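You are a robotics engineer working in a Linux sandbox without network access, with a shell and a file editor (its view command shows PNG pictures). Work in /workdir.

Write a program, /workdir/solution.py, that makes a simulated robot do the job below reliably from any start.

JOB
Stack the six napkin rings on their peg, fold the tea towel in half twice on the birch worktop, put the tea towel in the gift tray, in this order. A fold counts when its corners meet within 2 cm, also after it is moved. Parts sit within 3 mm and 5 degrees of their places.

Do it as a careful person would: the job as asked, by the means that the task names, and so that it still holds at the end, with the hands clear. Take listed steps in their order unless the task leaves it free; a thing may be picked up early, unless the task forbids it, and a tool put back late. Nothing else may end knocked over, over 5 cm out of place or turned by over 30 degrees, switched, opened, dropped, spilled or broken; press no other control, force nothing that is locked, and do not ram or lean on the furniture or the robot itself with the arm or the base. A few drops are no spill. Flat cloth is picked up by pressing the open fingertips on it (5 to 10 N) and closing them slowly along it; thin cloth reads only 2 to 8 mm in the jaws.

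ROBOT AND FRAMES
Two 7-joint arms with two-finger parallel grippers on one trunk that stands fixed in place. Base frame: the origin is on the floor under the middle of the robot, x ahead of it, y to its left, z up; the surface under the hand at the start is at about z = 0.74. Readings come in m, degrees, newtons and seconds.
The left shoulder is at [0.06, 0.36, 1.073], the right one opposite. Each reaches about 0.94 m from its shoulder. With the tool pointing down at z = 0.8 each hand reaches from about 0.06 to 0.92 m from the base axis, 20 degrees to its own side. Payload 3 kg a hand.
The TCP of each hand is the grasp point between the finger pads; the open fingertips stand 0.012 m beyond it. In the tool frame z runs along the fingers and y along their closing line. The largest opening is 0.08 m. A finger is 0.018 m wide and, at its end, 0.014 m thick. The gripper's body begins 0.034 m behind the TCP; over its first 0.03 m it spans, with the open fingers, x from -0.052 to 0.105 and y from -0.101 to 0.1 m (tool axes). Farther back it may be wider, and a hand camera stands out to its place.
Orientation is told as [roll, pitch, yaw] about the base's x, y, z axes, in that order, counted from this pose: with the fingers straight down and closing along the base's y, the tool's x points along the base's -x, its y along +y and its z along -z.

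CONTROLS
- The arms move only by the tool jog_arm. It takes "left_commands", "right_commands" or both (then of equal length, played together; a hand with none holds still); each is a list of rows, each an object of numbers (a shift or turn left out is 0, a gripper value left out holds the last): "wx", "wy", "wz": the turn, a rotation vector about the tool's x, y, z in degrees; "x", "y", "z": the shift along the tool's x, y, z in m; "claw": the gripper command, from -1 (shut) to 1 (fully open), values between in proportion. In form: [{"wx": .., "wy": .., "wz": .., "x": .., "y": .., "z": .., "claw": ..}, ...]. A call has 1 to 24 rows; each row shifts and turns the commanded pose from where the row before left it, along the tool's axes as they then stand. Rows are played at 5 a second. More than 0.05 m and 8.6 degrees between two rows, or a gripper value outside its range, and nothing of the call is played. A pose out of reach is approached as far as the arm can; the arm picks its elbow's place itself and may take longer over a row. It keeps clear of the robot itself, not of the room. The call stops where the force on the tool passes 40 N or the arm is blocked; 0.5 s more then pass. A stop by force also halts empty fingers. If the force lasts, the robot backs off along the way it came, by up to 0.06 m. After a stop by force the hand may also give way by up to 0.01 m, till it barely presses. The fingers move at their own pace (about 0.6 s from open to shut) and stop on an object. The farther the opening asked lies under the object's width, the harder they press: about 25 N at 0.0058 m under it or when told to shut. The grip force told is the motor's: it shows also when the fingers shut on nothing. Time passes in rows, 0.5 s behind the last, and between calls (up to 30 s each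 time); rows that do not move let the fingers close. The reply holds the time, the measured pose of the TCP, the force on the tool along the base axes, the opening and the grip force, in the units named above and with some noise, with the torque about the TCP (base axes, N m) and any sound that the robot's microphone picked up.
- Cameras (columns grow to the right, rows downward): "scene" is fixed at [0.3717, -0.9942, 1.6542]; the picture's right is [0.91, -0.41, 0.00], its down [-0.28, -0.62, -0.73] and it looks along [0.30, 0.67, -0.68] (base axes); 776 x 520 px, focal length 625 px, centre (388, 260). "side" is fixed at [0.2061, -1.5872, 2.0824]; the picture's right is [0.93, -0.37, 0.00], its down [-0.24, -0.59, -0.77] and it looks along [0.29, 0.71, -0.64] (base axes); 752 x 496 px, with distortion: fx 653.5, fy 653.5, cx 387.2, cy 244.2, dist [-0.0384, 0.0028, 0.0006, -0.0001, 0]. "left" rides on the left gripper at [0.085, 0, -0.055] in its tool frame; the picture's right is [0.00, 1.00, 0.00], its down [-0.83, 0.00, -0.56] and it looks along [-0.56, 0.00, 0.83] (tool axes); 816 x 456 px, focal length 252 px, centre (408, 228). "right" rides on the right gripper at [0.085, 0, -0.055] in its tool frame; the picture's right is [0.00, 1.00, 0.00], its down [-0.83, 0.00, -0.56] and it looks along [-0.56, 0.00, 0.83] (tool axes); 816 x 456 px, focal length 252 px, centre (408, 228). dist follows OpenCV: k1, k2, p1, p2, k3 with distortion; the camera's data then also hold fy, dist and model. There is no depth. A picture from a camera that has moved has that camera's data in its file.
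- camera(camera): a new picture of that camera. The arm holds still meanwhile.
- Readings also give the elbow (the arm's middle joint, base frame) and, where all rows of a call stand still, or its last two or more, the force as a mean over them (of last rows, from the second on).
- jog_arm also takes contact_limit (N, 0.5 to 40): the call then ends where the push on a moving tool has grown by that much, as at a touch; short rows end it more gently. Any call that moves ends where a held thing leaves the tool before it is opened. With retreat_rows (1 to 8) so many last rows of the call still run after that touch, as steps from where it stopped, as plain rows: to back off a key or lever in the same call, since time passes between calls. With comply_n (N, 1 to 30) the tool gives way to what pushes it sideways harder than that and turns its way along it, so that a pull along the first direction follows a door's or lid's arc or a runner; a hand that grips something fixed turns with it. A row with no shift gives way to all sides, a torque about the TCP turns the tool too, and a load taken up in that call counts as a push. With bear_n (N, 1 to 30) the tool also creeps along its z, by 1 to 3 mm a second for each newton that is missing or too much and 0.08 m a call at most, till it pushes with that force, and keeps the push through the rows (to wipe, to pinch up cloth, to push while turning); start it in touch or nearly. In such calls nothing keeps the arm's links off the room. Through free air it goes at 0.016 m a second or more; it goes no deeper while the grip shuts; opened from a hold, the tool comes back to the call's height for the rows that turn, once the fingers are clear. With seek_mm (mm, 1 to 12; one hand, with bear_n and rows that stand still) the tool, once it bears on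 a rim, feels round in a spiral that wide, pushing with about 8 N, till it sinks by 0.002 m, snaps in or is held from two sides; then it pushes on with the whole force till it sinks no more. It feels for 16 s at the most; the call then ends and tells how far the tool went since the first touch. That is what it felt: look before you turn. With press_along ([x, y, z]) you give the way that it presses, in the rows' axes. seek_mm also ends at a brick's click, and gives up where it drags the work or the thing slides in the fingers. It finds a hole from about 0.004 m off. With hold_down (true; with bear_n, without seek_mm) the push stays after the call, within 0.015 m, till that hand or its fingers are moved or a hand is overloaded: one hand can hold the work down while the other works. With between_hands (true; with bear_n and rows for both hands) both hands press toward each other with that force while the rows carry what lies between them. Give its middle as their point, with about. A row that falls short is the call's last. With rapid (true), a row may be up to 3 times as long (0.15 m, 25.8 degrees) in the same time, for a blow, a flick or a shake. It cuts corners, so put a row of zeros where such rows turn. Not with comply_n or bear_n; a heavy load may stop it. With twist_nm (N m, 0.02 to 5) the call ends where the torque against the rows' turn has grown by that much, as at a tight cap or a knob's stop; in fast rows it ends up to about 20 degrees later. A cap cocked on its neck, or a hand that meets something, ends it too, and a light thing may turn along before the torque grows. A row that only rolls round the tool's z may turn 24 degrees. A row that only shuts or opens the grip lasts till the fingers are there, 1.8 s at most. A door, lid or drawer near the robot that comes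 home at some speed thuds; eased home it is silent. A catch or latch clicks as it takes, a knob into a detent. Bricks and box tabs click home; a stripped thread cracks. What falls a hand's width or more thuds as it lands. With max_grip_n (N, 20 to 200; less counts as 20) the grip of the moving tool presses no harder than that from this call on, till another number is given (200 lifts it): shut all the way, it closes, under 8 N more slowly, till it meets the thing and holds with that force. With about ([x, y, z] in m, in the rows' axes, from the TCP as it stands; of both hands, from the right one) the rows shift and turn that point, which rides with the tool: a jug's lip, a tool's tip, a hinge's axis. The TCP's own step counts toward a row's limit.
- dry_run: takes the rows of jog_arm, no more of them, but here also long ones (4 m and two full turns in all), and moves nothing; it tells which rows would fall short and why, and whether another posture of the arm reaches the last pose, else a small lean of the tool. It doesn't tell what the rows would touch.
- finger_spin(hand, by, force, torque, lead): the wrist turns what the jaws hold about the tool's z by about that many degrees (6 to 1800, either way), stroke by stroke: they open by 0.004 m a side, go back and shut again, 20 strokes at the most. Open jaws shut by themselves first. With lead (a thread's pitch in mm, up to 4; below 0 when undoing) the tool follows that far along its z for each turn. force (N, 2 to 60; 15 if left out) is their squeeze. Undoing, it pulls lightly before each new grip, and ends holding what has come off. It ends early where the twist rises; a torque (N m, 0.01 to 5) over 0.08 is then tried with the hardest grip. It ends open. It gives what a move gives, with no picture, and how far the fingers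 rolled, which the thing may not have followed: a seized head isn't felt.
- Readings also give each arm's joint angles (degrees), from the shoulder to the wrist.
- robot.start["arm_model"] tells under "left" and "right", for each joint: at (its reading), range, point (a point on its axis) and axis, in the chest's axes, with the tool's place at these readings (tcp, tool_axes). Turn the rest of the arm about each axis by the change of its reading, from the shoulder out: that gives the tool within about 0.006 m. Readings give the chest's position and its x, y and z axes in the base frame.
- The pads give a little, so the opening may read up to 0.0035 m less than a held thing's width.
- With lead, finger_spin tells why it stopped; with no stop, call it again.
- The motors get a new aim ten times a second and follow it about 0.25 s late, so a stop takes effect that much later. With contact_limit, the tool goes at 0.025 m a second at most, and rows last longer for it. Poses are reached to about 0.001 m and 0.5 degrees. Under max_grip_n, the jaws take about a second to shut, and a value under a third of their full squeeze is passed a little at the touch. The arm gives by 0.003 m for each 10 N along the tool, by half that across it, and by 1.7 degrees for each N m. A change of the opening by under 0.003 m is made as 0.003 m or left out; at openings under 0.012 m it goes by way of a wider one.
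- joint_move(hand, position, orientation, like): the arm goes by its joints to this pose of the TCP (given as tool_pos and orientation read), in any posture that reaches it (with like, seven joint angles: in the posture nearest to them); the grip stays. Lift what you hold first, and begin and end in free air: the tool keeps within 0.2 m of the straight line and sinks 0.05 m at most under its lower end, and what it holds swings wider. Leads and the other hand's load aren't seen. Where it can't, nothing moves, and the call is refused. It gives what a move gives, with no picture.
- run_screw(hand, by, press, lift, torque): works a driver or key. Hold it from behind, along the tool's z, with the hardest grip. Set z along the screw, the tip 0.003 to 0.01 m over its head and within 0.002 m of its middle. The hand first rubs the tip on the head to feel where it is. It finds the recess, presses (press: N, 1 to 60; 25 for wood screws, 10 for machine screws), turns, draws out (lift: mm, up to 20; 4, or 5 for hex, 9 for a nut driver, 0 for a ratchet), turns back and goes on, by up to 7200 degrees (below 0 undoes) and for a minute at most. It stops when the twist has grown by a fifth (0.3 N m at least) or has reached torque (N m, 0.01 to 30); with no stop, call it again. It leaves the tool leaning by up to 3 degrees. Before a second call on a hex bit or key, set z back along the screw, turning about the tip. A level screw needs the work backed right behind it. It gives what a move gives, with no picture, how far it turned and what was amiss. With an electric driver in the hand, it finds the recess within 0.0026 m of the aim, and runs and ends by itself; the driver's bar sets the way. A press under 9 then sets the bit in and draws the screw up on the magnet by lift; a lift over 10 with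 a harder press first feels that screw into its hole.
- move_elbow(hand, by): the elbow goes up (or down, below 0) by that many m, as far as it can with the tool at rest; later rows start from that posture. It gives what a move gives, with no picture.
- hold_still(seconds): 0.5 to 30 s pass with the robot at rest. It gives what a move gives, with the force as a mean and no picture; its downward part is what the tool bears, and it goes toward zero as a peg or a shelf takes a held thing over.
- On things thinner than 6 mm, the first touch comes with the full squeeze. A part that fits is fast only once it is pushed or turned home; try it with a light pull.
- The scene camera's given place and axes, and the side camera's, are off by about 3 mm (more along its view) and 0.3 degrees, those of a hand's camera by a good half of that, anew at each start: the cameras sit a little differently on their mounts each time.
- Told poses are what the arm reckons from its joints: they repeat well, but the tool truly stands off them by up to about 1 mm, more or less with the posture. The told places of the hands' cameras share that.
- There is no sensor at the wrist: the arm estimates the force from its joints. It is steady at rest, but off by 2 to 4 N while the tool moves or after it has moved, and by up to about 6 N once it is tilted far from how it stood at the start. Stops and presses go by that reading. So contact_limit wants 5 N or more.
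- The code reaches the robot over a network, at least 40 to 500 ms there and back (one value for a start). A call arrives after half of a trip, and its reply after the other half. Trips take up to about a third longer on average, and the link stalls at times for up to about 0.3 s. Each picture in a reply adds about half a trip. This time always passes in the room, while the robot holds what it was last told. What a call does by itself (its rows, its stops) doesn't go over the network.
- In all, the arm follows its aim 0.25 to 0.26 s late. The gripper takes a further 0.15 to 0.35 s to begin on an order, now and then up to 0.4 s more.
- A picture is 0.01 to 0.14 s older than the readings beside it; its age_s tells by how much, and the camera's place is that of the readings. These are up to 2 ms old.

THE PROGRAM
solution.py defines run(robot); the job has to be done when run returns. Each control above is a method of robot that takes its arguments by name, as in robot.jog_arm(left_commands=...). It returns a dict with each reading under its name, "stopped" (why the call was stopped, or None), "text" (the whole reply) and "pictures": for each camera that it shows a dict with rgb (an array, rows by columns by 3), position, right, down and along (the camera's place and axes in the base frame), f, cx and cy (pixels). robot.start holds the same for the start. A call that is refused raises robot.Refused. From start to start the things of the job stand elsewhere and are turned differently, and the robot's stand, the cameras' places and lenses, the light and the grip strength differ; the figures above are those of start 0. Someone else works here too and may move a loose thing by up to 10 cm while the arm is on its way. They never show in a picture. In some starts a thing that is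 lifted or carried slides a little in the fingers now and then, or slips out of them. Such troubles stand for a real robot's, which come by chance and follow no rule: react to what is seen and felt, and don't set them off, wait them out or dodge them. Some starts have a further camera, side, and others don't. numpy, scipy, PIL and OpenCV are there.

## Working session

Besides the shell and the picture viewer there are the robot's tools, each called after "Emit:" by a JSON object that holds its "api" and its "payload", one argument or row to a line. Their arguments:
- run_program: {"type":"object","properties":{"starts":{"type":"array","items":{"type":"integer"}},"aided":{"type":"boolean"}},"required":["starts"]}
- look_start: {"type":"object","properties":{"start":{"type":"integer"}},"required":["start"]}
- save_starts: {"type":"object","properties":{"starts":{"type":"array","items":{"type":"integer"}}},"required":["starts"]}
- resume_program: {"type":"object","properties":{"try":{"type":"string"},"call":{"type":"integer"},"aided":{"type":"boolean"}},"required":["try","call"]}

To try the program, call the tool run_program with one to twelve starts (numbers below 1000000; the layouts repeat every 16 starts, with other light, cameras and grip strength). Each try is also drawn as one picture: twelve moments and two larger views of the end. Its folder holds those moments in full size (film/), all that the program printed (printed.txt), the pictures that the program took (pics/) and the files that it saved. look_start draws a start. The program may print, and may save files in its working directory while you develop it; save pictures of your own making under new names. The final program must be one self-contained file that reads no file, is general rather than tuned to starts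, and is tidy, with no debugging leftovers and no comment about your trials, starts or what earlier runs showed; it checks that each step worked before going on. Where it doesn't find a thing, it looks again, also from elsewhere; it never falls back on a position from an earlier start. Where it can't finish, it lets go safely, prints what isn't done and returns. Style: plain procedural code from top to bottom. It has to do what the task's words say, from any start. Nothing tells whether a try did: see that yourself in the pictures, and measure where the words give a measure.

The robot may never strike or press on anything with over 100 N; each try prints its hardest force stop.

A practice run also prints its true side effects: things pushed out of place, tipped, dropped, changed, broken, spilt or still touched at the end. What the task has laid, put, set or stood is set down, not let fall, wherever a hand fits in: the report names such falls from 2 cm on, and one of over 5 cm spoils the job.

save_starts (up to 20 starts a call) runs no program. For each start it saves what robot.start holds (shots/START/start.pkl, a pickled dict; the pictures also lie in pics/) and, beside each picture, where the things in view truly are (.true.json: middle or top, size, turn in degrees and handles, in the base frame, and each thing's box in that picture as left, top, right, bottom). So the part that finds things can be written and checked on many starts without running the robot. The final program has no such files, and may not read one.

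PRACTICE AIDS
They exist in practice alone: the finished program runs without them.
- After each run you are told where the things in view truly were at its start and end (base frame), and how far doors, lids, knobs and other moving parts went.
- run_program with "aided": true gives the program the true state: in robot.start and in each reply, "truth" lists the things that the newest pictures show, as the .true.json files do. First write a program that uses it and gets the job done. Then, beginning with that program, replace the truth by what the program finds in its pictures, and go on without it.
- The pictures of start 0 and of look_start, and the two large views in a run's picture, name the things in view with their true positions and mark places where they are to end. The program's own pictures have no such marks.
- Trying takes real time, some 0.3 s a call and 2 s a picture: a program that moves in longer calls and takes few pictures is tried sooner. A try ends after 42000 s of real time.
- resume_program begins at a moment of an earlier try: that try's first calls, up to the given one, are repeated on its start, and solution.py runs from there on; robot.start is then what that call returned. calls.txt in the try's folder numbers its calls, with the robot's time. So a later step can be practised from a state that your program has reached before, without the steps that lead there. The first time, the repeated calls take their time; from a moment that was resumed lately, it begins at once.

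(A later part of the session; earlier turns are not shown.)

```bash
cd /workdir; cat src/c_flat.py src/e_rings.py
```

```text
# ---------------------------------------------------------------- finding the flat things

WORK_AREA = (0.2, -0.75), (1.0, 0.75)
CORNER_SIGNS = np.array([[-1, -1], [1, -1], [1, 1], [-1, 1]])       # near right, then anticlockwise


def birch_map(view):
    return (np.abs(view['red']) < 0.08) & (view['pale'] < 0.13) & (view['light'] > -0.4)


def board_map(view):
    return (view['pale'] > 0.2) & (view['light'] < 0.0) & (view['red'] < 0.15)


def cloth_map(view):
    """One for the white cloth and its stripes, falling to zero for the worktop."""
    return np.clip(np.maximum(view['pale'] / 0.28, view['red'] / 0.35), 0, 1)


def rim_map(view):
    """Where the picture is darker than its surroundings, as at the tray's walls."""
    closed = cv2.morphologyEx(np.minimum(view['light'], 0.1), cv2.MORPH_CLOSE, np.ones((41, 41), np.uint8))
    return np.clip((closed - view['light']) / 0.35, 0, 1) * (view['pale'] < 0.15)


def from_above(views, grid, make_map, unseen):
    """A map at the places of a grid: its mean over the views that see the place."""
    total, count = np.zeros(grid.shape[:2]), np.zeros(grid.shape[:2])
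    for view in views:
        pixels = project(view, grid)
        seen = in_sight(view, pixels)
        total += sample(make_map(view).astype(np.float32), pixels) * seen
        count += seen
    return np.where(count > 0, total / np.maximum(count, 1), unseen).astype(np.float32)


def worktop_limits(views):
    """The x of the worktop's near edge and the y of its left edge, behind which the wall stands."""
    grid = plane_grid((0.1, 0.0), (0.8, 0.95), 0.005, TOP)
    birch = from_above(views, grid, birch_map, np.nan)
    known, birch = ~np.isnan(birch), np.nan_to_num(birch)
    limits = []
    for axis, inward in ((0, 1), (1, -1)):
        rise = (np.roll(birch, -2 * inward, axis) - np.roll(birch, 2 * inward, axis))
        rise *= np.roll(known, -2, axis) & np.roll(known, 2, axis)
        profile = ndimage.uniform_filter1d(rise.sum(axis=1 - axis), 4)[4:-4]
        strong = np.flatnonzero((profile == ndimage.maximum_filter1d(profile, 9)) & (profile > 0.6 * profile.max()))
        if profile.max() < 15:
            return None
        limits.append(grid[0, 0, axis] + 0.005 * (4 + strong[::inward][0]) + 0.008 * inward)
    return limits


def match_rectangle(values, grid, size, yaws, bands, allowed=True):
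    """Centre, yaw and score of the rectangle that fits a map best.

    Each band (inner margin, outer margin, weight) adds the map's mean between two outlines.
    """
    step = grid[1, 0, 0] - grid[0, 0, 0]
    half = int((np.hypot(*size) / 2 + 0.05) / step)
    offsets = np.moveaxis(np.mgrid[-half:half + 1, -half:half + 1], 0, -1) * step
    best = None, None, -np.inf
    for yaw in yaws:
        outside = (np.abs(offsets @ turn2(yaw)) - np.asarray(size) / 2).max(axis=-1)
        masks = [np.clip(0.5 + np.minimum(outside - inner, outer - outside) / step, 0, 1) for inner, outer, _ in bands]
        kernel = sum(band[2] * mask / mask.sum() for band, mask in zip(bands, masks))
        score = np.where(allowed, cv2.filter2D(values, -1, kernel, borderType=cv2.BORDER_CONSTANT), -np.inf)
        if score.max() > best[2]:
            best = grid[np.unravel_index(score.argmax(), score.shape)][:2], float(yaw), float(score.max())
    return best


def rectangle_corners(centre, yaw, size):
    return centre + CORNER_SIGNS * size / 2 @ turn2(yaw).T


def find_board(views):
    """The corners of the ring board, or None."""
    grid = plane_grid(*WORK_AREA, 0.005, BOARD_TOP)
    values = from_above(views, grid, board_map, 0.0) - from_above(views, grid, birch_map, 0.0)
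    centre, yaw, score = match_rectangle(values, grid, BOARD_SIZE, range(-90, 90, 5), [(-1, 0, 0.5), (0, 0.03, -0.5)])
    return rectangle_corners(centre, yaw, BOARD_SIZE) if score > 0.45 else None


def find_tray(views):
    """Centre of the tray and the yaw of its long side, or None."""
    grid = plane_grid(*WORK_AREA, 0.004, TOP + TRAY_HEIGHT / 2)
    bands = [(-0.01, 0.006, 1.0), (-0.05, -0.02, -1.0)]
    centre, yaw, score = match_rectangle(from_above(views, grid, rim_map, 0.0), grid, TRAY_SIZE, range(-90, 90, 2), bands)
    return (centre, yaw) if score > 0.25 else None


def inside(points, corners, margin):
    """Which points lie within a margin of a convex outline, whose corners run anticlockwise."""
    sides = unit(np.roll(corners, -1, axis=0) - corners)
    inward = sides[:, ::-1] * [-1, 1]
    return (points[..., :2] @ inward.T - (corners * inward).sum(axis=1) > -margin).all(axis=-1)


def cloth_from_above(views, grid, board, unseen):
    """The cloth map without the board, which is as pale as the cloth but darker."""
    return from_above(views, grid, cloth_map, unseen) * (1 - inside(grid, board, 0.02) * from_above(views, grid, board_map, 0.0))


def find_towel(views, board, size, yaws):
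    """Centre, yaw and score of the place where a cloth of that size lies."""
    grid = plane_grid(*WORK_AREA, 0.005, TOP + 0.002)
    values = 2 * cloth_from_above(views, grid, board, 0.5) - 1
    return match_rectangle(values, grid, size, yaws, [(-1, 0, 0.5), (0, 0.03, -0.5)], allowed=grid[..., 0] < 0.84)


def cloth_outline(views, board, centre, yaw, size):
    """The outline of the cloth that lies about a rectangle, as points on the worktop."""
    reach = np.hypot(*size) / 2 + 0.05
    grid = plane_grid(centre - reach, centre + reach, 0.001, TOP + 0.002)
    near = inside(grid, rectangle_corners(centre, yaw, size), 0.04)
    cloth = cloth_from_above(views, grid, board, 0.0)
    mask = ndimage.binary_fill_holes((cloth > 0.55) & near).astype(np.uint8)
    contours = cv2.findContours(cv2.morphologyEx(mask, cv2.MORPH_OPEN, np.ones((3, 3), np.uint8)),
                                cv2.RETR_EXTERNAL, cv2.CHAIN_APPROX_NONE)[0]
    if not contours:
        return None
    columns, rows = max(contours, key=cv2.contourArea)[:, 0].T
    return grid[rows, columns, :2]


def outline_corners(points, yaw):
    """The four points of an outline that stand out farthest along the diagonals."""
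    along = points @ turn2(yaw) @ CORNER_SIGNS.T
    weights = np.exp((along - along.max(axis=0)) / 0.0007)
    return weights.T @ points / weights.sum(axis=0)[:, None] + 0.001 * CORNER_SIGNS @ turn2(yaw).T


# ---------------------------------------------------------------- stacking the rings

TRAVEL_HEIGHT = BOARD_TOP + PEG_HEIGHT + 0.06
RING_OPENING = 0.064
RING_AREA = (0.22, 0.0), (0.82, 0.7)
SURVEY_POSES = [pose((0.38, 0.38, 1.0), lean=(8, 0)), pose((0.53, 0.3, 1.0)),
                pose((0.66, 0.36, 1.0)), pose((0.48, 0.14, 1.0), lean=(8, 0))]


def survey_rings(cell):
    """Find the peg, count the rings on it and find the loose ones; look from more places if some are missing."""
    rise(cell, ['left'], TRAVEL_HEIGHT)
    views = cell['ring views'] = []
    for place in SURVEY_POSES:
        travel(cell, {'left': [place]}, width=0.08)
        views.append(look(cell, 'left'))
        if len(views) < 2:
            continue
        cell['edges'] = cell['edges'] or worktop_limits(views)
        cell['peg'] = find_peg(views, *RING_AREA, cell['stacked'])
        if cell['peg'] is None or cell['edges'] is None:
            continue
        foot = cell['peg'][0]
        cell['stacked'] = count_stacked(max(views[:2], key=lambda view: np.linalg.norm(view['position'] - foot)), cell['peg'])
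        loose = [ring for ring in find_rings(views, *RING_AREA) if np.linalg.norm((ring[0] - foot)[:2]) > 0.04]
        cell['rings'] = loose[:RING_COUNT - cell['stacked']]
        if len(cell['rings']) + cell['stacked'] == RING_COUNT and all(ring[2] > 0.65 for ring in cell['rings']):
            return
    if cell['peg'] is None or cell['edges'] is None:
        raise GiveUp('the peg on the worktop was not found')
    if not cell['rings']:
        raise GiveUp('%d of the rings were not found' % (RING_COUNT - cell['stacked']))


def box_distance(points, boxes):
    """The distance of each point from the nearest of some boxes, below zero inside one."""
    beyond = np.maximum(boxes[:, None, 0] - points, points - boxes[:, None, 1])
    return (np.linalg.norm(np.maximum(beyond, 0), axis=2) + np.minimum(beyond.max(axis=2), 0)).min(axis=0)


def ring_grasps(cell, ring, like=None):
    """Poses for gripping a ring with the pads flat on its sides, the roomiest and easiest first."""
    centre, axis = ring[:2]
    foot, peg_axis = cell['peg']
    spokes = with_height([turn2(angle)[0] for angle in range(0, 360, 15)], 0.0)
    heights = np.arange(0.02, PEG_HEIGHT - 0.01, 0.01)
    shaft = foot + heights[:, None] * peg_axis
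    girth = np.where(heights < FOOT_HEIGHT + RING_HEIGHT * cell['stacked'] + 0.01, RING_RADIUS + 0.002, SHAFT_RADIUS)
    rims = [foot + FOOT_RADIUS * spokes + FOOT_HEIGHT * UP]
    rims += [other[0] + RING_RADIUS * spokes @ swing(UP, other[1]).T + 0.009 * other[1]
             for other in cell['rings'] if other is not ring]
    rims = np.concatenate(rims)
    inner, outer = RING_OPENING / 2, RING_OPENING / 2 + 0.018
    boxes = np.concatenate([HAND_BOXES, [[[-0.01, inner, -0.3], [0.01, outer, TIP]],
                                         [[-0.01, -outer, -0.3], [0.01, -inner, TIP]]]])
    corners = np.array([[box[i, 0], box[j, 1], box[1, 2]] for box in boxes for i in (0, 1) for j in (0, 1)])
    bearing = np.degrees(np.arctan2(*(centre - LEFT_SHOULDER)[1::-1]))
    ranked = []
    for yaw, pitch in itertools.product(range(-150, 101, 10), range(-45, 46, 5)):
        axes = swing(UP, axis) @ Rotation.from_euler('yz', [pitch, yaw], degrees=True).as_matrix() @ FINGERS_DOWN
        along = axes[:, 2]
        tips = corners[8:] * [0.9, 0.9, 1] @ axes.T
        shy = max((-0.0065 - (tips @ axis).min()) / -(along @ axis), (TOP + 0.005 - centre[2] - tips[:, 2].min()) / -along[2])
        place = centre - min(shy, 0.011) * along
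        hand_up = -along
        outward = unit(place - LEFT_SHOULDER - ((place - LEFT_SHOULDER) @ UP) * UP)
        wrists = place + np.array([[0.207], [0.26], [0.32]]) * hand_up - 0.088 * unit(outward - (outward @ hand_up) * hand_up)
        wanting = [0.014 - (box_distance((shaft - place) @ axes, boxes) - girth).min(),
                   0.007 - box_distance((rims - place) @ axes, boxes).min(),
                   BOARD_TOP + 0.008 - (place[2] + corners[:8] @ axes[2]).min(),
                   0.224 - np.linalg.norm(wrists - LEFT_SHOULDER, axis=1).min(),
                   max((place + 0.3 * hand_up)[1] + 0.09, (place[1] + corners @ axes[1]).max() + 0.015) - cell['edges'][1]]
        cost = 2000 * np.maximum(wanting, 0).sum() + 0.12 * abs(pitch) + 0.02 * abs(yaw) + max(yaw - bearing - 100, 0)
        cost += 0.25 * abs(np.degrees(np.arcsin(axes[2, 1]))) + 0.05 * angle_between(hand_up, UP)
        grasp = pose_of(place, axes)
        if like is not None:
            cost += 0.06 * np.linalg.norm(grasp[3:] - like[3:])
        ranked.append((cost, grasp))
    return [grasp for cost, grasp in sorted(ranked, key=lambda pair: pair[0])]


def entry_for(grasp):
    return backed_off(grasp, (TRAVEL_HEIGHT - grasp[2]) / -axes_of(grasp)[2, 2])


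def pick_ring(cell, ring):
    """Look at a ring from close by and lift it; returns its centre and axis in the hand, or None."""
    grasps = ring_grasps(cell, ring)
    grasp = next((one for one in grasps[:8] if in_reach(cell, 'left', [entry_for(one), one])), grasps[0])
    path = [entry_for(grasp), backed_off(grasp, 0.065)]
    for _ in range(3):
        if not move(cell, {'left': path}, width=RING_OPENING):
            return None
        view = look(cell, 'left')
        seen = fit_lying_ring([view], ring[0], [ring[1], UP], 0.004)
        if seen[2] < 0.65:
            return None
        if np.linalg.norm(seen[0] - ring[0]) < 0.004:
            seen = fit_lying_ring([view, view] + cell['ring views'], seen[0], [seen[1], ring[1], UP], 0.002)
        cell['rings'] = [seen if other is ring else other for other in cell['rings']]
        ring, before = seen, grasp
        grasp = ring_grasps(cell, ring, like=before)[0]
        if np.linalg.norm(grasp[:3] - before[:3]) < 0.007 and np.linalg.norm(grasp[3:] - before[3:]) < 13:
            break
        path = [entry_for(before), entry_for(grasp), backed_off(grasp, 0.065)]
    move(cell, {'left': [backed_off(grasp, 0.05), backed_off(grasp, 0.02)]}, step=0.02)
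    move(cell, {'left': [grasp]}, step=0.01, contact_limit=8)
    reached = hand_pose(cell, 'left')
    if np.linalg.norm(reached[:3] - grasp[:3]) > 0.007:
        return None
    set_opening(cell, ['left'], 0.0)
    if abs(opening(cell, 'left') - 0.045) > 0.004:
        set_opening(cell, ['left'], RING_OPENING)
        return None
    cell['rings'] = [other for other in cell['rings'] if other is not ring]
    move(cell, {'left': [backed_off(grasp, 0.02), entry_for(grasp)]}, step=0.03)
    return (ring[0] - reached[:3]) @ axes_of(reached) * [1, 0, 1], ring[1] @ axes_of(reached)


def holds_ring(cell):
    return opening(cell, 'left') > 0.035


def look_in_hand(cell, held):
    """A view, and the ring's centre and axis in the hand as it shows them (None if it does not)."""
    view, now = look(cell, 'left'), hand_pose(cell, 'left')
    axes = axes_of(now)
    centre, axis, quality = fit_held_ring(view, now[:3] + axes @ held[0], axes @ held[1], axes)
    return view, ((centre - now[:3]) @ axes, axis @ axes) if quality > 0.6 else None


def over_peg(cell):
    """The upright pose from which the left camera sees the whole peg past a held ring."""
    return pose(with_height(cell['peg'][0] + [0.015, 0, 0], TRAVEL_HEIGHT + 0.005))


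def check_peg(cell, view):
    """Measure the peg anew; returns False if it is no longer where it was."""
    foot, axis, quality = fit_peg([view], *cell['peg'], cell['stacked'], 0.003)
    if quality > 0.7:
        cell['peg'] = foot, axis
        return True
    cell['peg'] = find_peg([view], *RING_AREA, cell['stacked']) or cell['peg']
    return False


def threading_pose(cell, held, height):
    """The pose that holds the ring on the peg's axis with its middle that high above the peg's foot."""
    foot, axis = cell['peg']
    axes = swing(FINGERS_DOWN @ held[1], axis) @ FINGERS_DOWN
    return pose_of(foot + height * axis - axes @ held[0], axes)


def thread_ring(cell, held):
    """Bring the held ring over the peg, lower it as far as the hand can follow, and let it go there."""
    above = PEG_HEIGHT + RING_HEIGHT / 2 + 0.008
    for attempt in range(6):
        if not holds_ring(cell):
            return
        rise(cell, ['left'], TRAVEL_HEIGHT)
        move(cell, {'left': [over_peg(cell) - pose((0.04 * (attempt % 3 == 2), 0, 0))]}, step=0.035)
        if not holds_ring(cell):
            return
        view, seen = look_in_hand(cell, held)
        held = seen or held
        if not check_peg(cell, view):
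            continue
        ready = threading_pose(cell, held, above)
        move(cell, {'left': [threading_pose(cell, held, above + 0.025), ready]}, step=0.02)
        if not holds_ring(cell):
            return
        view, seen = look_in_hand(cell, held)
        held = seen or held
        foot, _, quality = fit_peg([view], *cell['peg'], cell['stacked'], 0.002)
        better = threading_pose(cell, held, above)
        if quality < 0.4 or np.linalg.norm(foot - cell['peg'][0]) > 0.005 or np.linalg.norm(better[:3] - ready[:3]) > 0.006:
            continue
        slant = -axes_of(better)[:, 2] @ cell['peg'][1]
        palm_stop = PEG_HEIGHT - SHAFT_RADIUS - (PALM + held[0][2] - SHAFT_RADIUS - 0.004) / slant
        seat = FOOT_HEIGHT + RING_HEIGHT * (cell['stacked'] + 0.5) + 0.001
        lowest = threading_pose(cell, held, max(palm_stop, seat))
        move(cell, {'left': [better, lowest]}, step=0.008, contact_limit=6)
        now = hand_pose(cell, 'left')
        threaded = (now[:3] + axes_of(now) @ held[0] - cell['peg'][0]) @ cell['peg'][1] < PEG_HEIGHT - 0.01
        if threaded:
            set_opening(cell, ['left'], RING_OPENING)
        move(cell, {'left': [threading_pose(cell, held, above + 0.02)]}, step=0.025)
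        if threaded:
            return
    raise GiveUp('a ring does not go on the peg')


def stack_rings(cell):
    for _ in range(RING_COUNT + 10):
        if not cell['rings']:
            survey_rings(cell)
        if cell['stacked'] == RING_COUNT:
            return
        ring = min(cell['rings'], key=lambda one: np.linalg.norm(one[0] - cell['peg'][0]))
        held = pick_ring(cell, ring)
        if held is None:
            cell['rings'] = []
            continue
        thread_ring(cell, held)
        rise(cell, ['left'], TRAVEL_HEIGHT - 0.03)
        travel(cell, {'left': [over_peg(cell) - pose((0.06, 0, 0))]}, width=0.08)
        view = look(cell, 'left')
        cell['stacked'] += 1
        if not check_peg(cell, view) or count_stacked(view, cell['peg']) != cell['stacked']:
            cell['rings'] = []
        elif cell['stacked'] == RING_COUNT:
            return
        cell['stacked'] = min(cell['stacked'], RING_COUNT)
    raise GiveUp('the rings could not all be stacked')
```

```bash
cd /workdir; cat src/dbg.py exp/h.py exp/x4.py tools/data.py; cat runs/020_start106/printed.txt; ls runs/020_start106 runs/020_start106/pics
```

```text
# ======== debug layer (development only)
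import pickle, time, traceback
DBG = {'log': [], 'truth': None, 'n': 0}
np.set_printoptions(suppress=True, precision=4, linewidth=200)
class Proxy:
    def __init__(self, robot):
        self.r = robot; self.start = robot.start; self.Refused = robot.Refused
        DBG['truth'] = robot.start.get('truth'); DBG['last'] = robot.start
    def __getattr__(self, name):
        f = getattr(self.r, name)
        def g(**kw):
            r = f(**kw); DBG['n'] += 1
            if r.get('truth'): DBG['truth'] = r['truth']
            if 'left_tool_pos' in r: DBG['last'] = r
            DBG['log'].append((DBG['n'], name, {k: v for k, v in kw.items() if 'commands' not in k}, {k: v for k, v in r.items() if k not in ('pictures',)}))
            if r.get('stopped'): say('STOP', name, {k: v for k, v in kw.items() if 'commands' not in k}, r['stopped'], r.get('left_tool_pos'), r.get('left_force'), r.get('right_tool_pos'), r.get('right_force'))
            if 'sound' in r.get('text', ''): say('SOUND', [l for l in r['text'].splitlines() if 'sound' in l])
            return r
        return g
def say(*a):
    with open('dbg.txt', 'a') as f: print('[%d t=%.0f]' % (DBG['n'], DBG['last']['t']), *a, file=f)
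def truth(name): return [t for t in (DBG['truth'] or []) if t['name'] == name]
def wrap(name, after=None, before=None):
    f = globals().get(name)
    if f is None: return
    def g(*a, **k):
        if before: before(*a, **k)
        r = f(*a, **k)
        if after: after(r, *a, **k)
        return r
    globals()[name] = g
def mm(v): return np.round(np.asarray(v) * 1000, 1).tolist()
def ring_txt(ring):
    T = truth('napkin ring'); s = '%s tilt %.0f q%.2f' % (np.round(ring[0], 3), angle_between(ring[1], UP), ring[2] if len(ring) > 2 else 0)
    if T:
        t = min(T, key=lambda t: np.linalg.norm(ring[0] - t['centre'])); s += ' err %s true tilt %s' % (mm(ring[0] - t['centre']), t['tilt'])
    return s
def peg_txt(peg):
    if peg is None: return 'None'
    T = truth('wooden peg'); s = '%s tilt %.1f' % (np.round(peg[0], 4), angle_between(peg[1], UP))
    if T: s += ' err %s true tilt %s' % (mm(peg[0] + peg[1] * .0695 - T[0]['centre']), T[0]['tilt'])
    return s
def _survey(r, cell):
    say('survey', len(cell['ring views']), 'views; edges', cell['edges'], 'stacked', cell['stacked'], 'peg', peg_txt(cell['peg']), 'mount', [mm(e) for e in cell['mount']['left'][-2:]])
    for g in cell['rings']: say('    ', ring_txt(g))
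wrap('survey_rings', _survey)
wrap('ring_grasps', lambda r, cell, ring, like=None: say('grasp', ring_txt(ring), '->', np.round(r[0], 3)))
wrap('pick_ring', lambda r, cell, ring: say('picked', None if r is None else (mm(r[0]), np.round(r[1], 2)), 'w', opening(cell, 'left'), 'elbow', cell['now']['left_elbow']))
def _inhand(r, cell, held):
    now = hand_pose(cell, 'left'); A = axes_of(now)
    say('in hand', None if r[1] is None else (mm(r[1][0]), np.round(r[1][1], 2), ring_txt((now[:3] + A @ r[1][0], A @ r[1][1]))))
wrap('look_in_hand', _inhand)
wrap('fit_peg', lambda r, views, foot, axis, stacked, reach: DBG.__setitem__('pegq', r[2]) or (reach < .0025 and say('   low peg', peg_txt(r), 'q%.2f' % r[2])))
wrap('check_peg', lambda r, cell, view: say('peg', r, peg_txt(cell['peg']), 'q%.2f' % DBG['pegq']))
wrap('count_stacked', lambda r, view, peg: say('count', r))
def tw_txt():
    t = truth('tea towel')
    if not t: return 'no truth'
    t = t[0]; C = np.array(t['own_corners']); D = [round(1000*np.linalg.norm(C[i]-C[j])) for i, j in ((0,1),(2,3),(0,3),(1,2),(0,2),(1,3))]
    return '%s top %s d %s' % (np.round(C*1000).astype(int).tolist(), t['top_z'], D)
def _see(r, cell, near, size, yaws):
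    C = r['corners']
    say('see', mm(size), 'q%.2f' % r['score'], 'yaw', r['yaw'], np.round(C*1000).astype(int).tolist(), 'sides', [round(1000*np.linalg.norm(C[i]-C[j])) for i, j in ((0,1),(2,3),(0,3),(1,2),(0,2),(1,3))]); say('    true', tw_txt())
wrap('see_towel', _see)
wrap('pinch', lambda r, cell, places, width: say('pinch', mm(r), [np.round(p[[0,1,3]], 3).tolist() for p in places.values()], 'elbow', cell['now']['left_elbow']))
_run = run
def run(robot):
    t0 = time.time()
    try: _run(Proxy(robot))
    except Exception:
        say(traceback.format_exc()); print(traceback.format_exc()[-600:])
    finally:
        say('end, real time', time.time() - t0); pickle.dump(DBG['log'], open('log.pkl', 'wb'))

# ---- experiment helpers on top of the real sources
def new_cell(robot):
    return {'robot': robot, 'now': robot.start, 'mount': {'left': [], 'right': []}, 'edges': None, 'peg': None, 'stacked': 0, 'rings': []}
def snap(cell, cam='scene'): cell['robot'].camera(camera=cam)
def tw(cell, tag='', cam='scene'):
    snap(cell, cam); t = truth('tea towel')
    if not t: print('TOWEL', tag, None); return
    t = t[0]; C = np.array(t['own_corners']); D = [round(1000*np.linalg.norm(C[i]-C[j])) for i, j in ((0,1),(2,3),(0,3),(1,2),(0,2),(1,3))]
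    print('TOWEL', tag, np.round(C*1000).astype(int).tolist(), 'top', t['top_z'], 'open', t.get('lies_open'), 'd', D, 'peg', [(p['centre'], p['tilt']) for p in truth('wooden peg')])
    return C
def frame(C):
    m = C.mean(0); C = C[np.argsort(np.arctan2(C[:,1]-m[1], C[:,0]-m[0]))]
    u = (C[2]+C[3]-C[0]-C[1])[:2]; yaw = np.degrees(np.arctan2(u[1], u[0]))-90
    return m[:2], yaw
def show(cell, tag):
    r = cell['now']; print(tag, 't%.0f' % r['t'], *[(h[0], np.round(hand_pose(cell, h), 3).tolist(), r[h+'_force'], r[h+'_width'], r[h+'_elbow']) for h in ('left', 'right')], r['stopped'])
def go(exp):
    global _run
    _run = lambda robot: exp(new_cell(robot))
def stage(cell, tag):
    """the true corners in the frame of the two hands: across the crease, along it (from the left hand), height"""
    snap(cell); t = truth('tea towel')
    if not t: say(tag, None); return
    C = np.array(t[0]['own_corners']); L, R = hand_pose(cell, 'left')[:3], hand_pose(cell, 'right')[:3]
    u = unit((L - R)[:2]); v = np.array([u[1], -u[0]])
    D = [round(1000*np.linalg.norm(C[i]-C[j])) for i, j in ((0,1),(2,3),(0,3),(1,2),(0,2),(1,3))]
    say('  ', tag, 'across', np.round((C[:, :2] - L[:2]) @ v * 1000).astype(int).tolist(), 'along', np.round((C[:, :2] - L[:2]) @ u * 1000).astype(int).tolist(), 'z', np.round(C[:, 2] * 1000 - 740).astype(int).tolist(), 'd', D, 'w', mm([opening(cell, h) for h in HANDS]))
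def trace():
    wrap('press', lambda r, cell, places, force: force > 5 and len(places) == 2 and stage(cell, 'press'))
    wrap('pinch', lambda r, cell, places, w: len(places) == 2 and stage(cell, 'pinch'))
    wrap('carry', lambda r, cell, *a, **k: stage(cell, 'carry'))
def known(cell):
    snap(cell); t = [t for t in truth('gift tray') if 'top' in t][0]; b = truth('ring board')[0]['centre']; w = truth('birch worktop')[0]['top']
    cell['tray'] = np.array(t['top'][:2]), t['yaw'] + 90; cell['board'] = rectangle_corners(np.array(b[:2]), 0, BOARD_SIZE); cell['edges'] = w[0] - .39, w[1] + .59
import os
START = int(os.getcwd().split('start')[-1]) if 'start' in os.getcwd() else 0
def exp(cell):
    known(cell); trace()
    k = (START // 16) % 6
    P.update([dict(), dict(half2=.075), dict(w2=.06), dict(half2=.075, w2=.06), dict(w2=.08), dict(half2=.075, w2=.05)][k]); say(P)
    set_left_posture(cell, ELBOW_UP)
    fold_towel(cell)
    travel(cell, {'right': [pose(with_height(cell['tray'][0] - [.05, 0], 1.05))]}, width=.08); look(cell, 'right'); say('end', tw_txt())
go(exp)
import sys,pickle,glob,json; sys.path.insert(0,'tools'); sys.path.insert(0,'.')
import numpy as np, cv2, v as V
from PIL import Image
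import importlib.util,types
S=types.ModuleType('S'); exec(''.join(open(f).read() for f in sorted(glob.glob('/workdir/src/[a-z]_*.py'))),S.__dict__)
np.set_printoptions(suppress=True,precision=4,linewidth=200)
def views(run):
    """list of (call number, hand, view, truth, reading)"""
    L=pickle.load(open(f'runs/{run}/log.pkl','rb')); files=[f for f in sorted(glob.glob(f'runs/{run}/pics/*.png'),key=lambda f:int(f.split('/')[-1].split('_')[0])) if not f.split('/')[-1].startswith('000')]
    cams=[l for l in L if l[1]=='camera']; files=files[len(files)-len(cams):]
    out=[]; last=None; mount={'left':[],'right':[]}; k=0
    for n,name,kw,r in L:
        if 'left_tool_pos' in r: last=r
        if name=='camera':
            f=files[k]; k+=1; h=kw['camera']
            if h not in mount: continue
            p=V.load(f); p['file']=f
            class R:
                def camera(self,camera): return {'pictures':{camera:p}}
            out.append((n,h,S.look({'robot':R(),'now':last,'mount':mount},h),r.get('truth'),last))
    return out
def sheet(ims,cols,out):
    h=max(i.shape[0] for i in ims); w=max(i.shape[1] for i in ims); M=np.zeros((h*((len(ims)+cols-1)//cols),w*cols,3),np.uint8)
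    for i,im in enumerate(ims): M[i//cols*h:i//cols*h+im.shape[0],i%cols*w:i%cols*w+im.shape[1]]=im
    Image.fromarray(M).save(out)
def draw(view,c,a,circ,size=380,span=.07,txt=''):
    o,d=S.outline(view,c,a,circ); px=S.project(view,c+o); m=px.mean(0); k=size/(span*view['f']/((c-view['position'])@view['along']))
    M=np.array([[k,0,size/2-k*m[0]],[0,k,size/2-k*m[1]]])
    im=cv2.warpAffine(view['rgb'],M,(size,size),flags=cv2.INTER_CUBIC)
    for u in px: cv2.circle(im,tuple(int(round(x)) for x in M@[*u,1]),1,(0,255,0),-1)
    cv2.putText(im,txt,(4,14),0,.45,(0,0,255),1)
    return im
runs/020_start106:
calls.txt
dbg.txt
film
film.png
log.pkl
pics
printed.txt
solution.py

runs/020_start106/pics:
000_left.json
000_left.png
000_right.json
000_right.png
000_scene.json
000_scene.png
000_side.json
000_side.png
001_scene.json
001_scene.png
006_left.json
006_left.png
007_right.json
007_right.png
009_left.json
009_left.png
010_right.json
010_right.png
021_left.json
021_left.png
022_right.json
022_right.png
032_left.json
032_left.png
033_right.json
033_right.png
038_scene.json
038_scene.png
040_scene.json
040_scene.png
042_scene.json
042_scene.png
046_scene.json
046_scene.png
049_scene.json
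049_scene.png
052_left.json
052_left.png
053_right.json
053_right.png
059_scene.json
059_scene.png
061_scene.json
061_scene.png
063_scene.json
063_scene.png
067_scene.json
067_scene.png
070_scene.json
070_scene.png
074_left.json
074_left.png
075_right.json
075_right.png
089_right.json
089_right.png
```

```bash
cd /workdir; cat runs/020_start106/dbg.txt; cat tools/mont.py; python3 - <<'E'
from PIL import Image
fs=['059','061','063','067']
ims=[Image.open(f'runs/020_start106/pics/{f}_scene.png') for f in fs]
print(ims[0].size)
E
```

```text
[1 t=0] {'off1': 0.002, 'off2': 0.0, 'w1': 0.04, 'w2': 0.07, 'w3': 0.06, 'half1': 0.143, 'half2': 0.09, 'A': -60.0}
[9 t=8] see [336.0, 460.0] q0.61 yaw 3.0 [[511, -63], [882, -84], [820, 420], [478, 386]] sides [371, 344, 450, 508, 573, 619]
[9 t=8]     true [[820, 418, 741], [484, 395, 752], [512, -63, 741], [845, -41, 747]] top 0.753 d [337, 334, 460, 459, 571, 566]
[18 t=26] see [336.0, 460.0] q0.58 yaw 3.0 [[515, -152], [885, -127], [862, 311], [486, 310]] sides [370, 376, 463, 439, 578, 592]
[18 t=26]     true [[822, 331, 741], [486, 308, 741], [517, -152, 741], [849, -123, 754]] top 0.754 d [337, 334, 455, 461, 571, 564]
[27 t=42] see [336.0, 460.0] q0.73 yaw 0.0 [[368, -142], [706, -138], [703, 324], [364, 321]] sides [337, 339, 463, 462, 573, 572]
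[27 t=42]     true [[702, 322, 741], [365, 317, 741], [369, -143, 741], [706, -139, 741]] top 0.742 d [337, 337, 461, 460, 572, 569]
[31 t=50]    press across [-227, -226, 234, 234] along [25, -312, -313, 24] z [1, 1, 1, 1] d [337, 337, 461, 460, 572, 569] w [40.0, 40.0]
[32 t=54] pinch [2.2, 2.2] [[0.678, 0.094, 0.455], [0.392, 0.092, 0.455]] elbow [0.331, 0.254, 1.2212]
[33 t=54]    pinch across [-209, -209, 214, 210] along [27, -311, -310, 27] z [1, 1, 1, 1] d [338, 337, 419, 423, 541, 538] w [2.2, 2.2]
[35 t=58]    carry across [-1, -4, 0, 9] along [29, -308, -312, 25] z [21, 19, 22, 23] d [337, 337, 11, 6, 341, 333] w [2.2, 2.2]
[38 t=69]    carry across [-210, -214, -205, -204] along [29, -308, -312, 25] z [3, 1, 1, 1] d [337, 337, 7, 10, 341, 333] w [2.2, 2.2]
[41 t=73]    carry across [-240, -243, -234, -234] along [30, -308, -312, 26] z [3, 1, 1, 1] d [338, 338, 7, 10, 342, 334] w [20.2, 20.2]
[45 t=78] see [336.0, 230.0] q0.74 yaw 0.0 [[358, -103], [705, -104], [708, 124], [369, 129]] sides [347, 339, 232, 229, 417, 409]
[45 t=78]     true [[708, 123, 743], [370, 126, 741], [366, 117, 741], [704, 117, 741]] top 0.754 d [338, 338, 7, 10, 342, 334]
[49 t=88]    press across [169, -169, -172, 165] along [21, 20, 11, 15] z [3, 1, 1, 1] d [338, 338, 7, 10, 342, 334] w [69.8, 69.8]
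[50 t=93] pinch [3.2, 3.2] [[0.538, 0.103, -90.758], [0.536, -0.076, 89.242]] elbow [0.3069, 0.3152, 1.2819]
[51 t=93]    pinch across [135, -137, -147, 145] along [25, 21, 9, 13] z [3, 1, 1, 1] d [272, 292, 16, 16, 282, 282] w [3.2, 3.2]
[53 t=96]    carry across [26, -15, -14, 6] along [25, 15, 5, 6] z [30, 22, 10, 7] d [43, 20, 36, 16, 49, 27] w [3.2, 3.2]
[56 t=106]    carry across [-110, -141, -149, -140] along [28, 17, 5, 3] z [1, 3, 1, 1] d [33, 9, 38, 14, 45, 14] w [3.2, 3.2]
[59 t=110]    carry across [-153, -184, -192, -183] along [27, 16, 4, 2] z [1, 3, 1, 1] d [33, 9, 38, 14, 45, 14] w [30.2, 30.2]
[63 t=118] see [168.0, 230.0] q0.68 yaw -60.0 [[385, -7], [474, -168], [675, -54], [581, 95]] sides [184, 176, 221, 231, 293, 284]
[63 t=118]     true [[605, 72, 741], [580, 93, 743], [566, 94, 741], [569, 85, 741]] top 0.767 d [33, 9, 38, 14, 45, 14]
[68 t=132] pinch [5.4] [[0.556, -0.083, 28.671]] elbow [0.1, 0.3231, 1.3949]
[74 t=148] end [[625, -326, 745], [620, -306, 747], [612, -294, 746], [608, -302, 745]] top 0.785 d [21, 9, 29, 14, 35, 13]
[74 t=148] end, real time 761.775609254837
import sys,glob
from PIL import Image,ImageDraw
out=sys.argv[1]; cols=int(sys.argv[2]); sc=float(sys.argv[3]); fs=sys.argv[4:]
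ims=[Image.open(f).convert('RGB') for f in fs]
ims=[i.resize((int(i.width*sc),int(i.height*sc)),Image.LANCZOS) for i in ims]
W=max(i.width for i in ims);H=max(i.height for i in ims)
M=Image.new('RGB',(W*cols,H*((len(ims)+cols-1)//cols)))
for i,im in enumerate(ims):
    ImageDraw.Draw(im).text((3,3),'/'.join(fs[i].split('/')[-3:]),fill=(0,0,255))
    M.paste(im,((i%cols)*W,(i//cols)*H))
M.save(out)
(776, 520)
```

```bash
cd /workdir; python3 tools/mont.py view/a.png 2 1 runs/020_start106/pics/061_scene.png runs/020_start106/pics/063_scene.png runs/020_start106/pics/052_left.png runs/020_start106/pics/075_right.png
```

```text
(no output)
```

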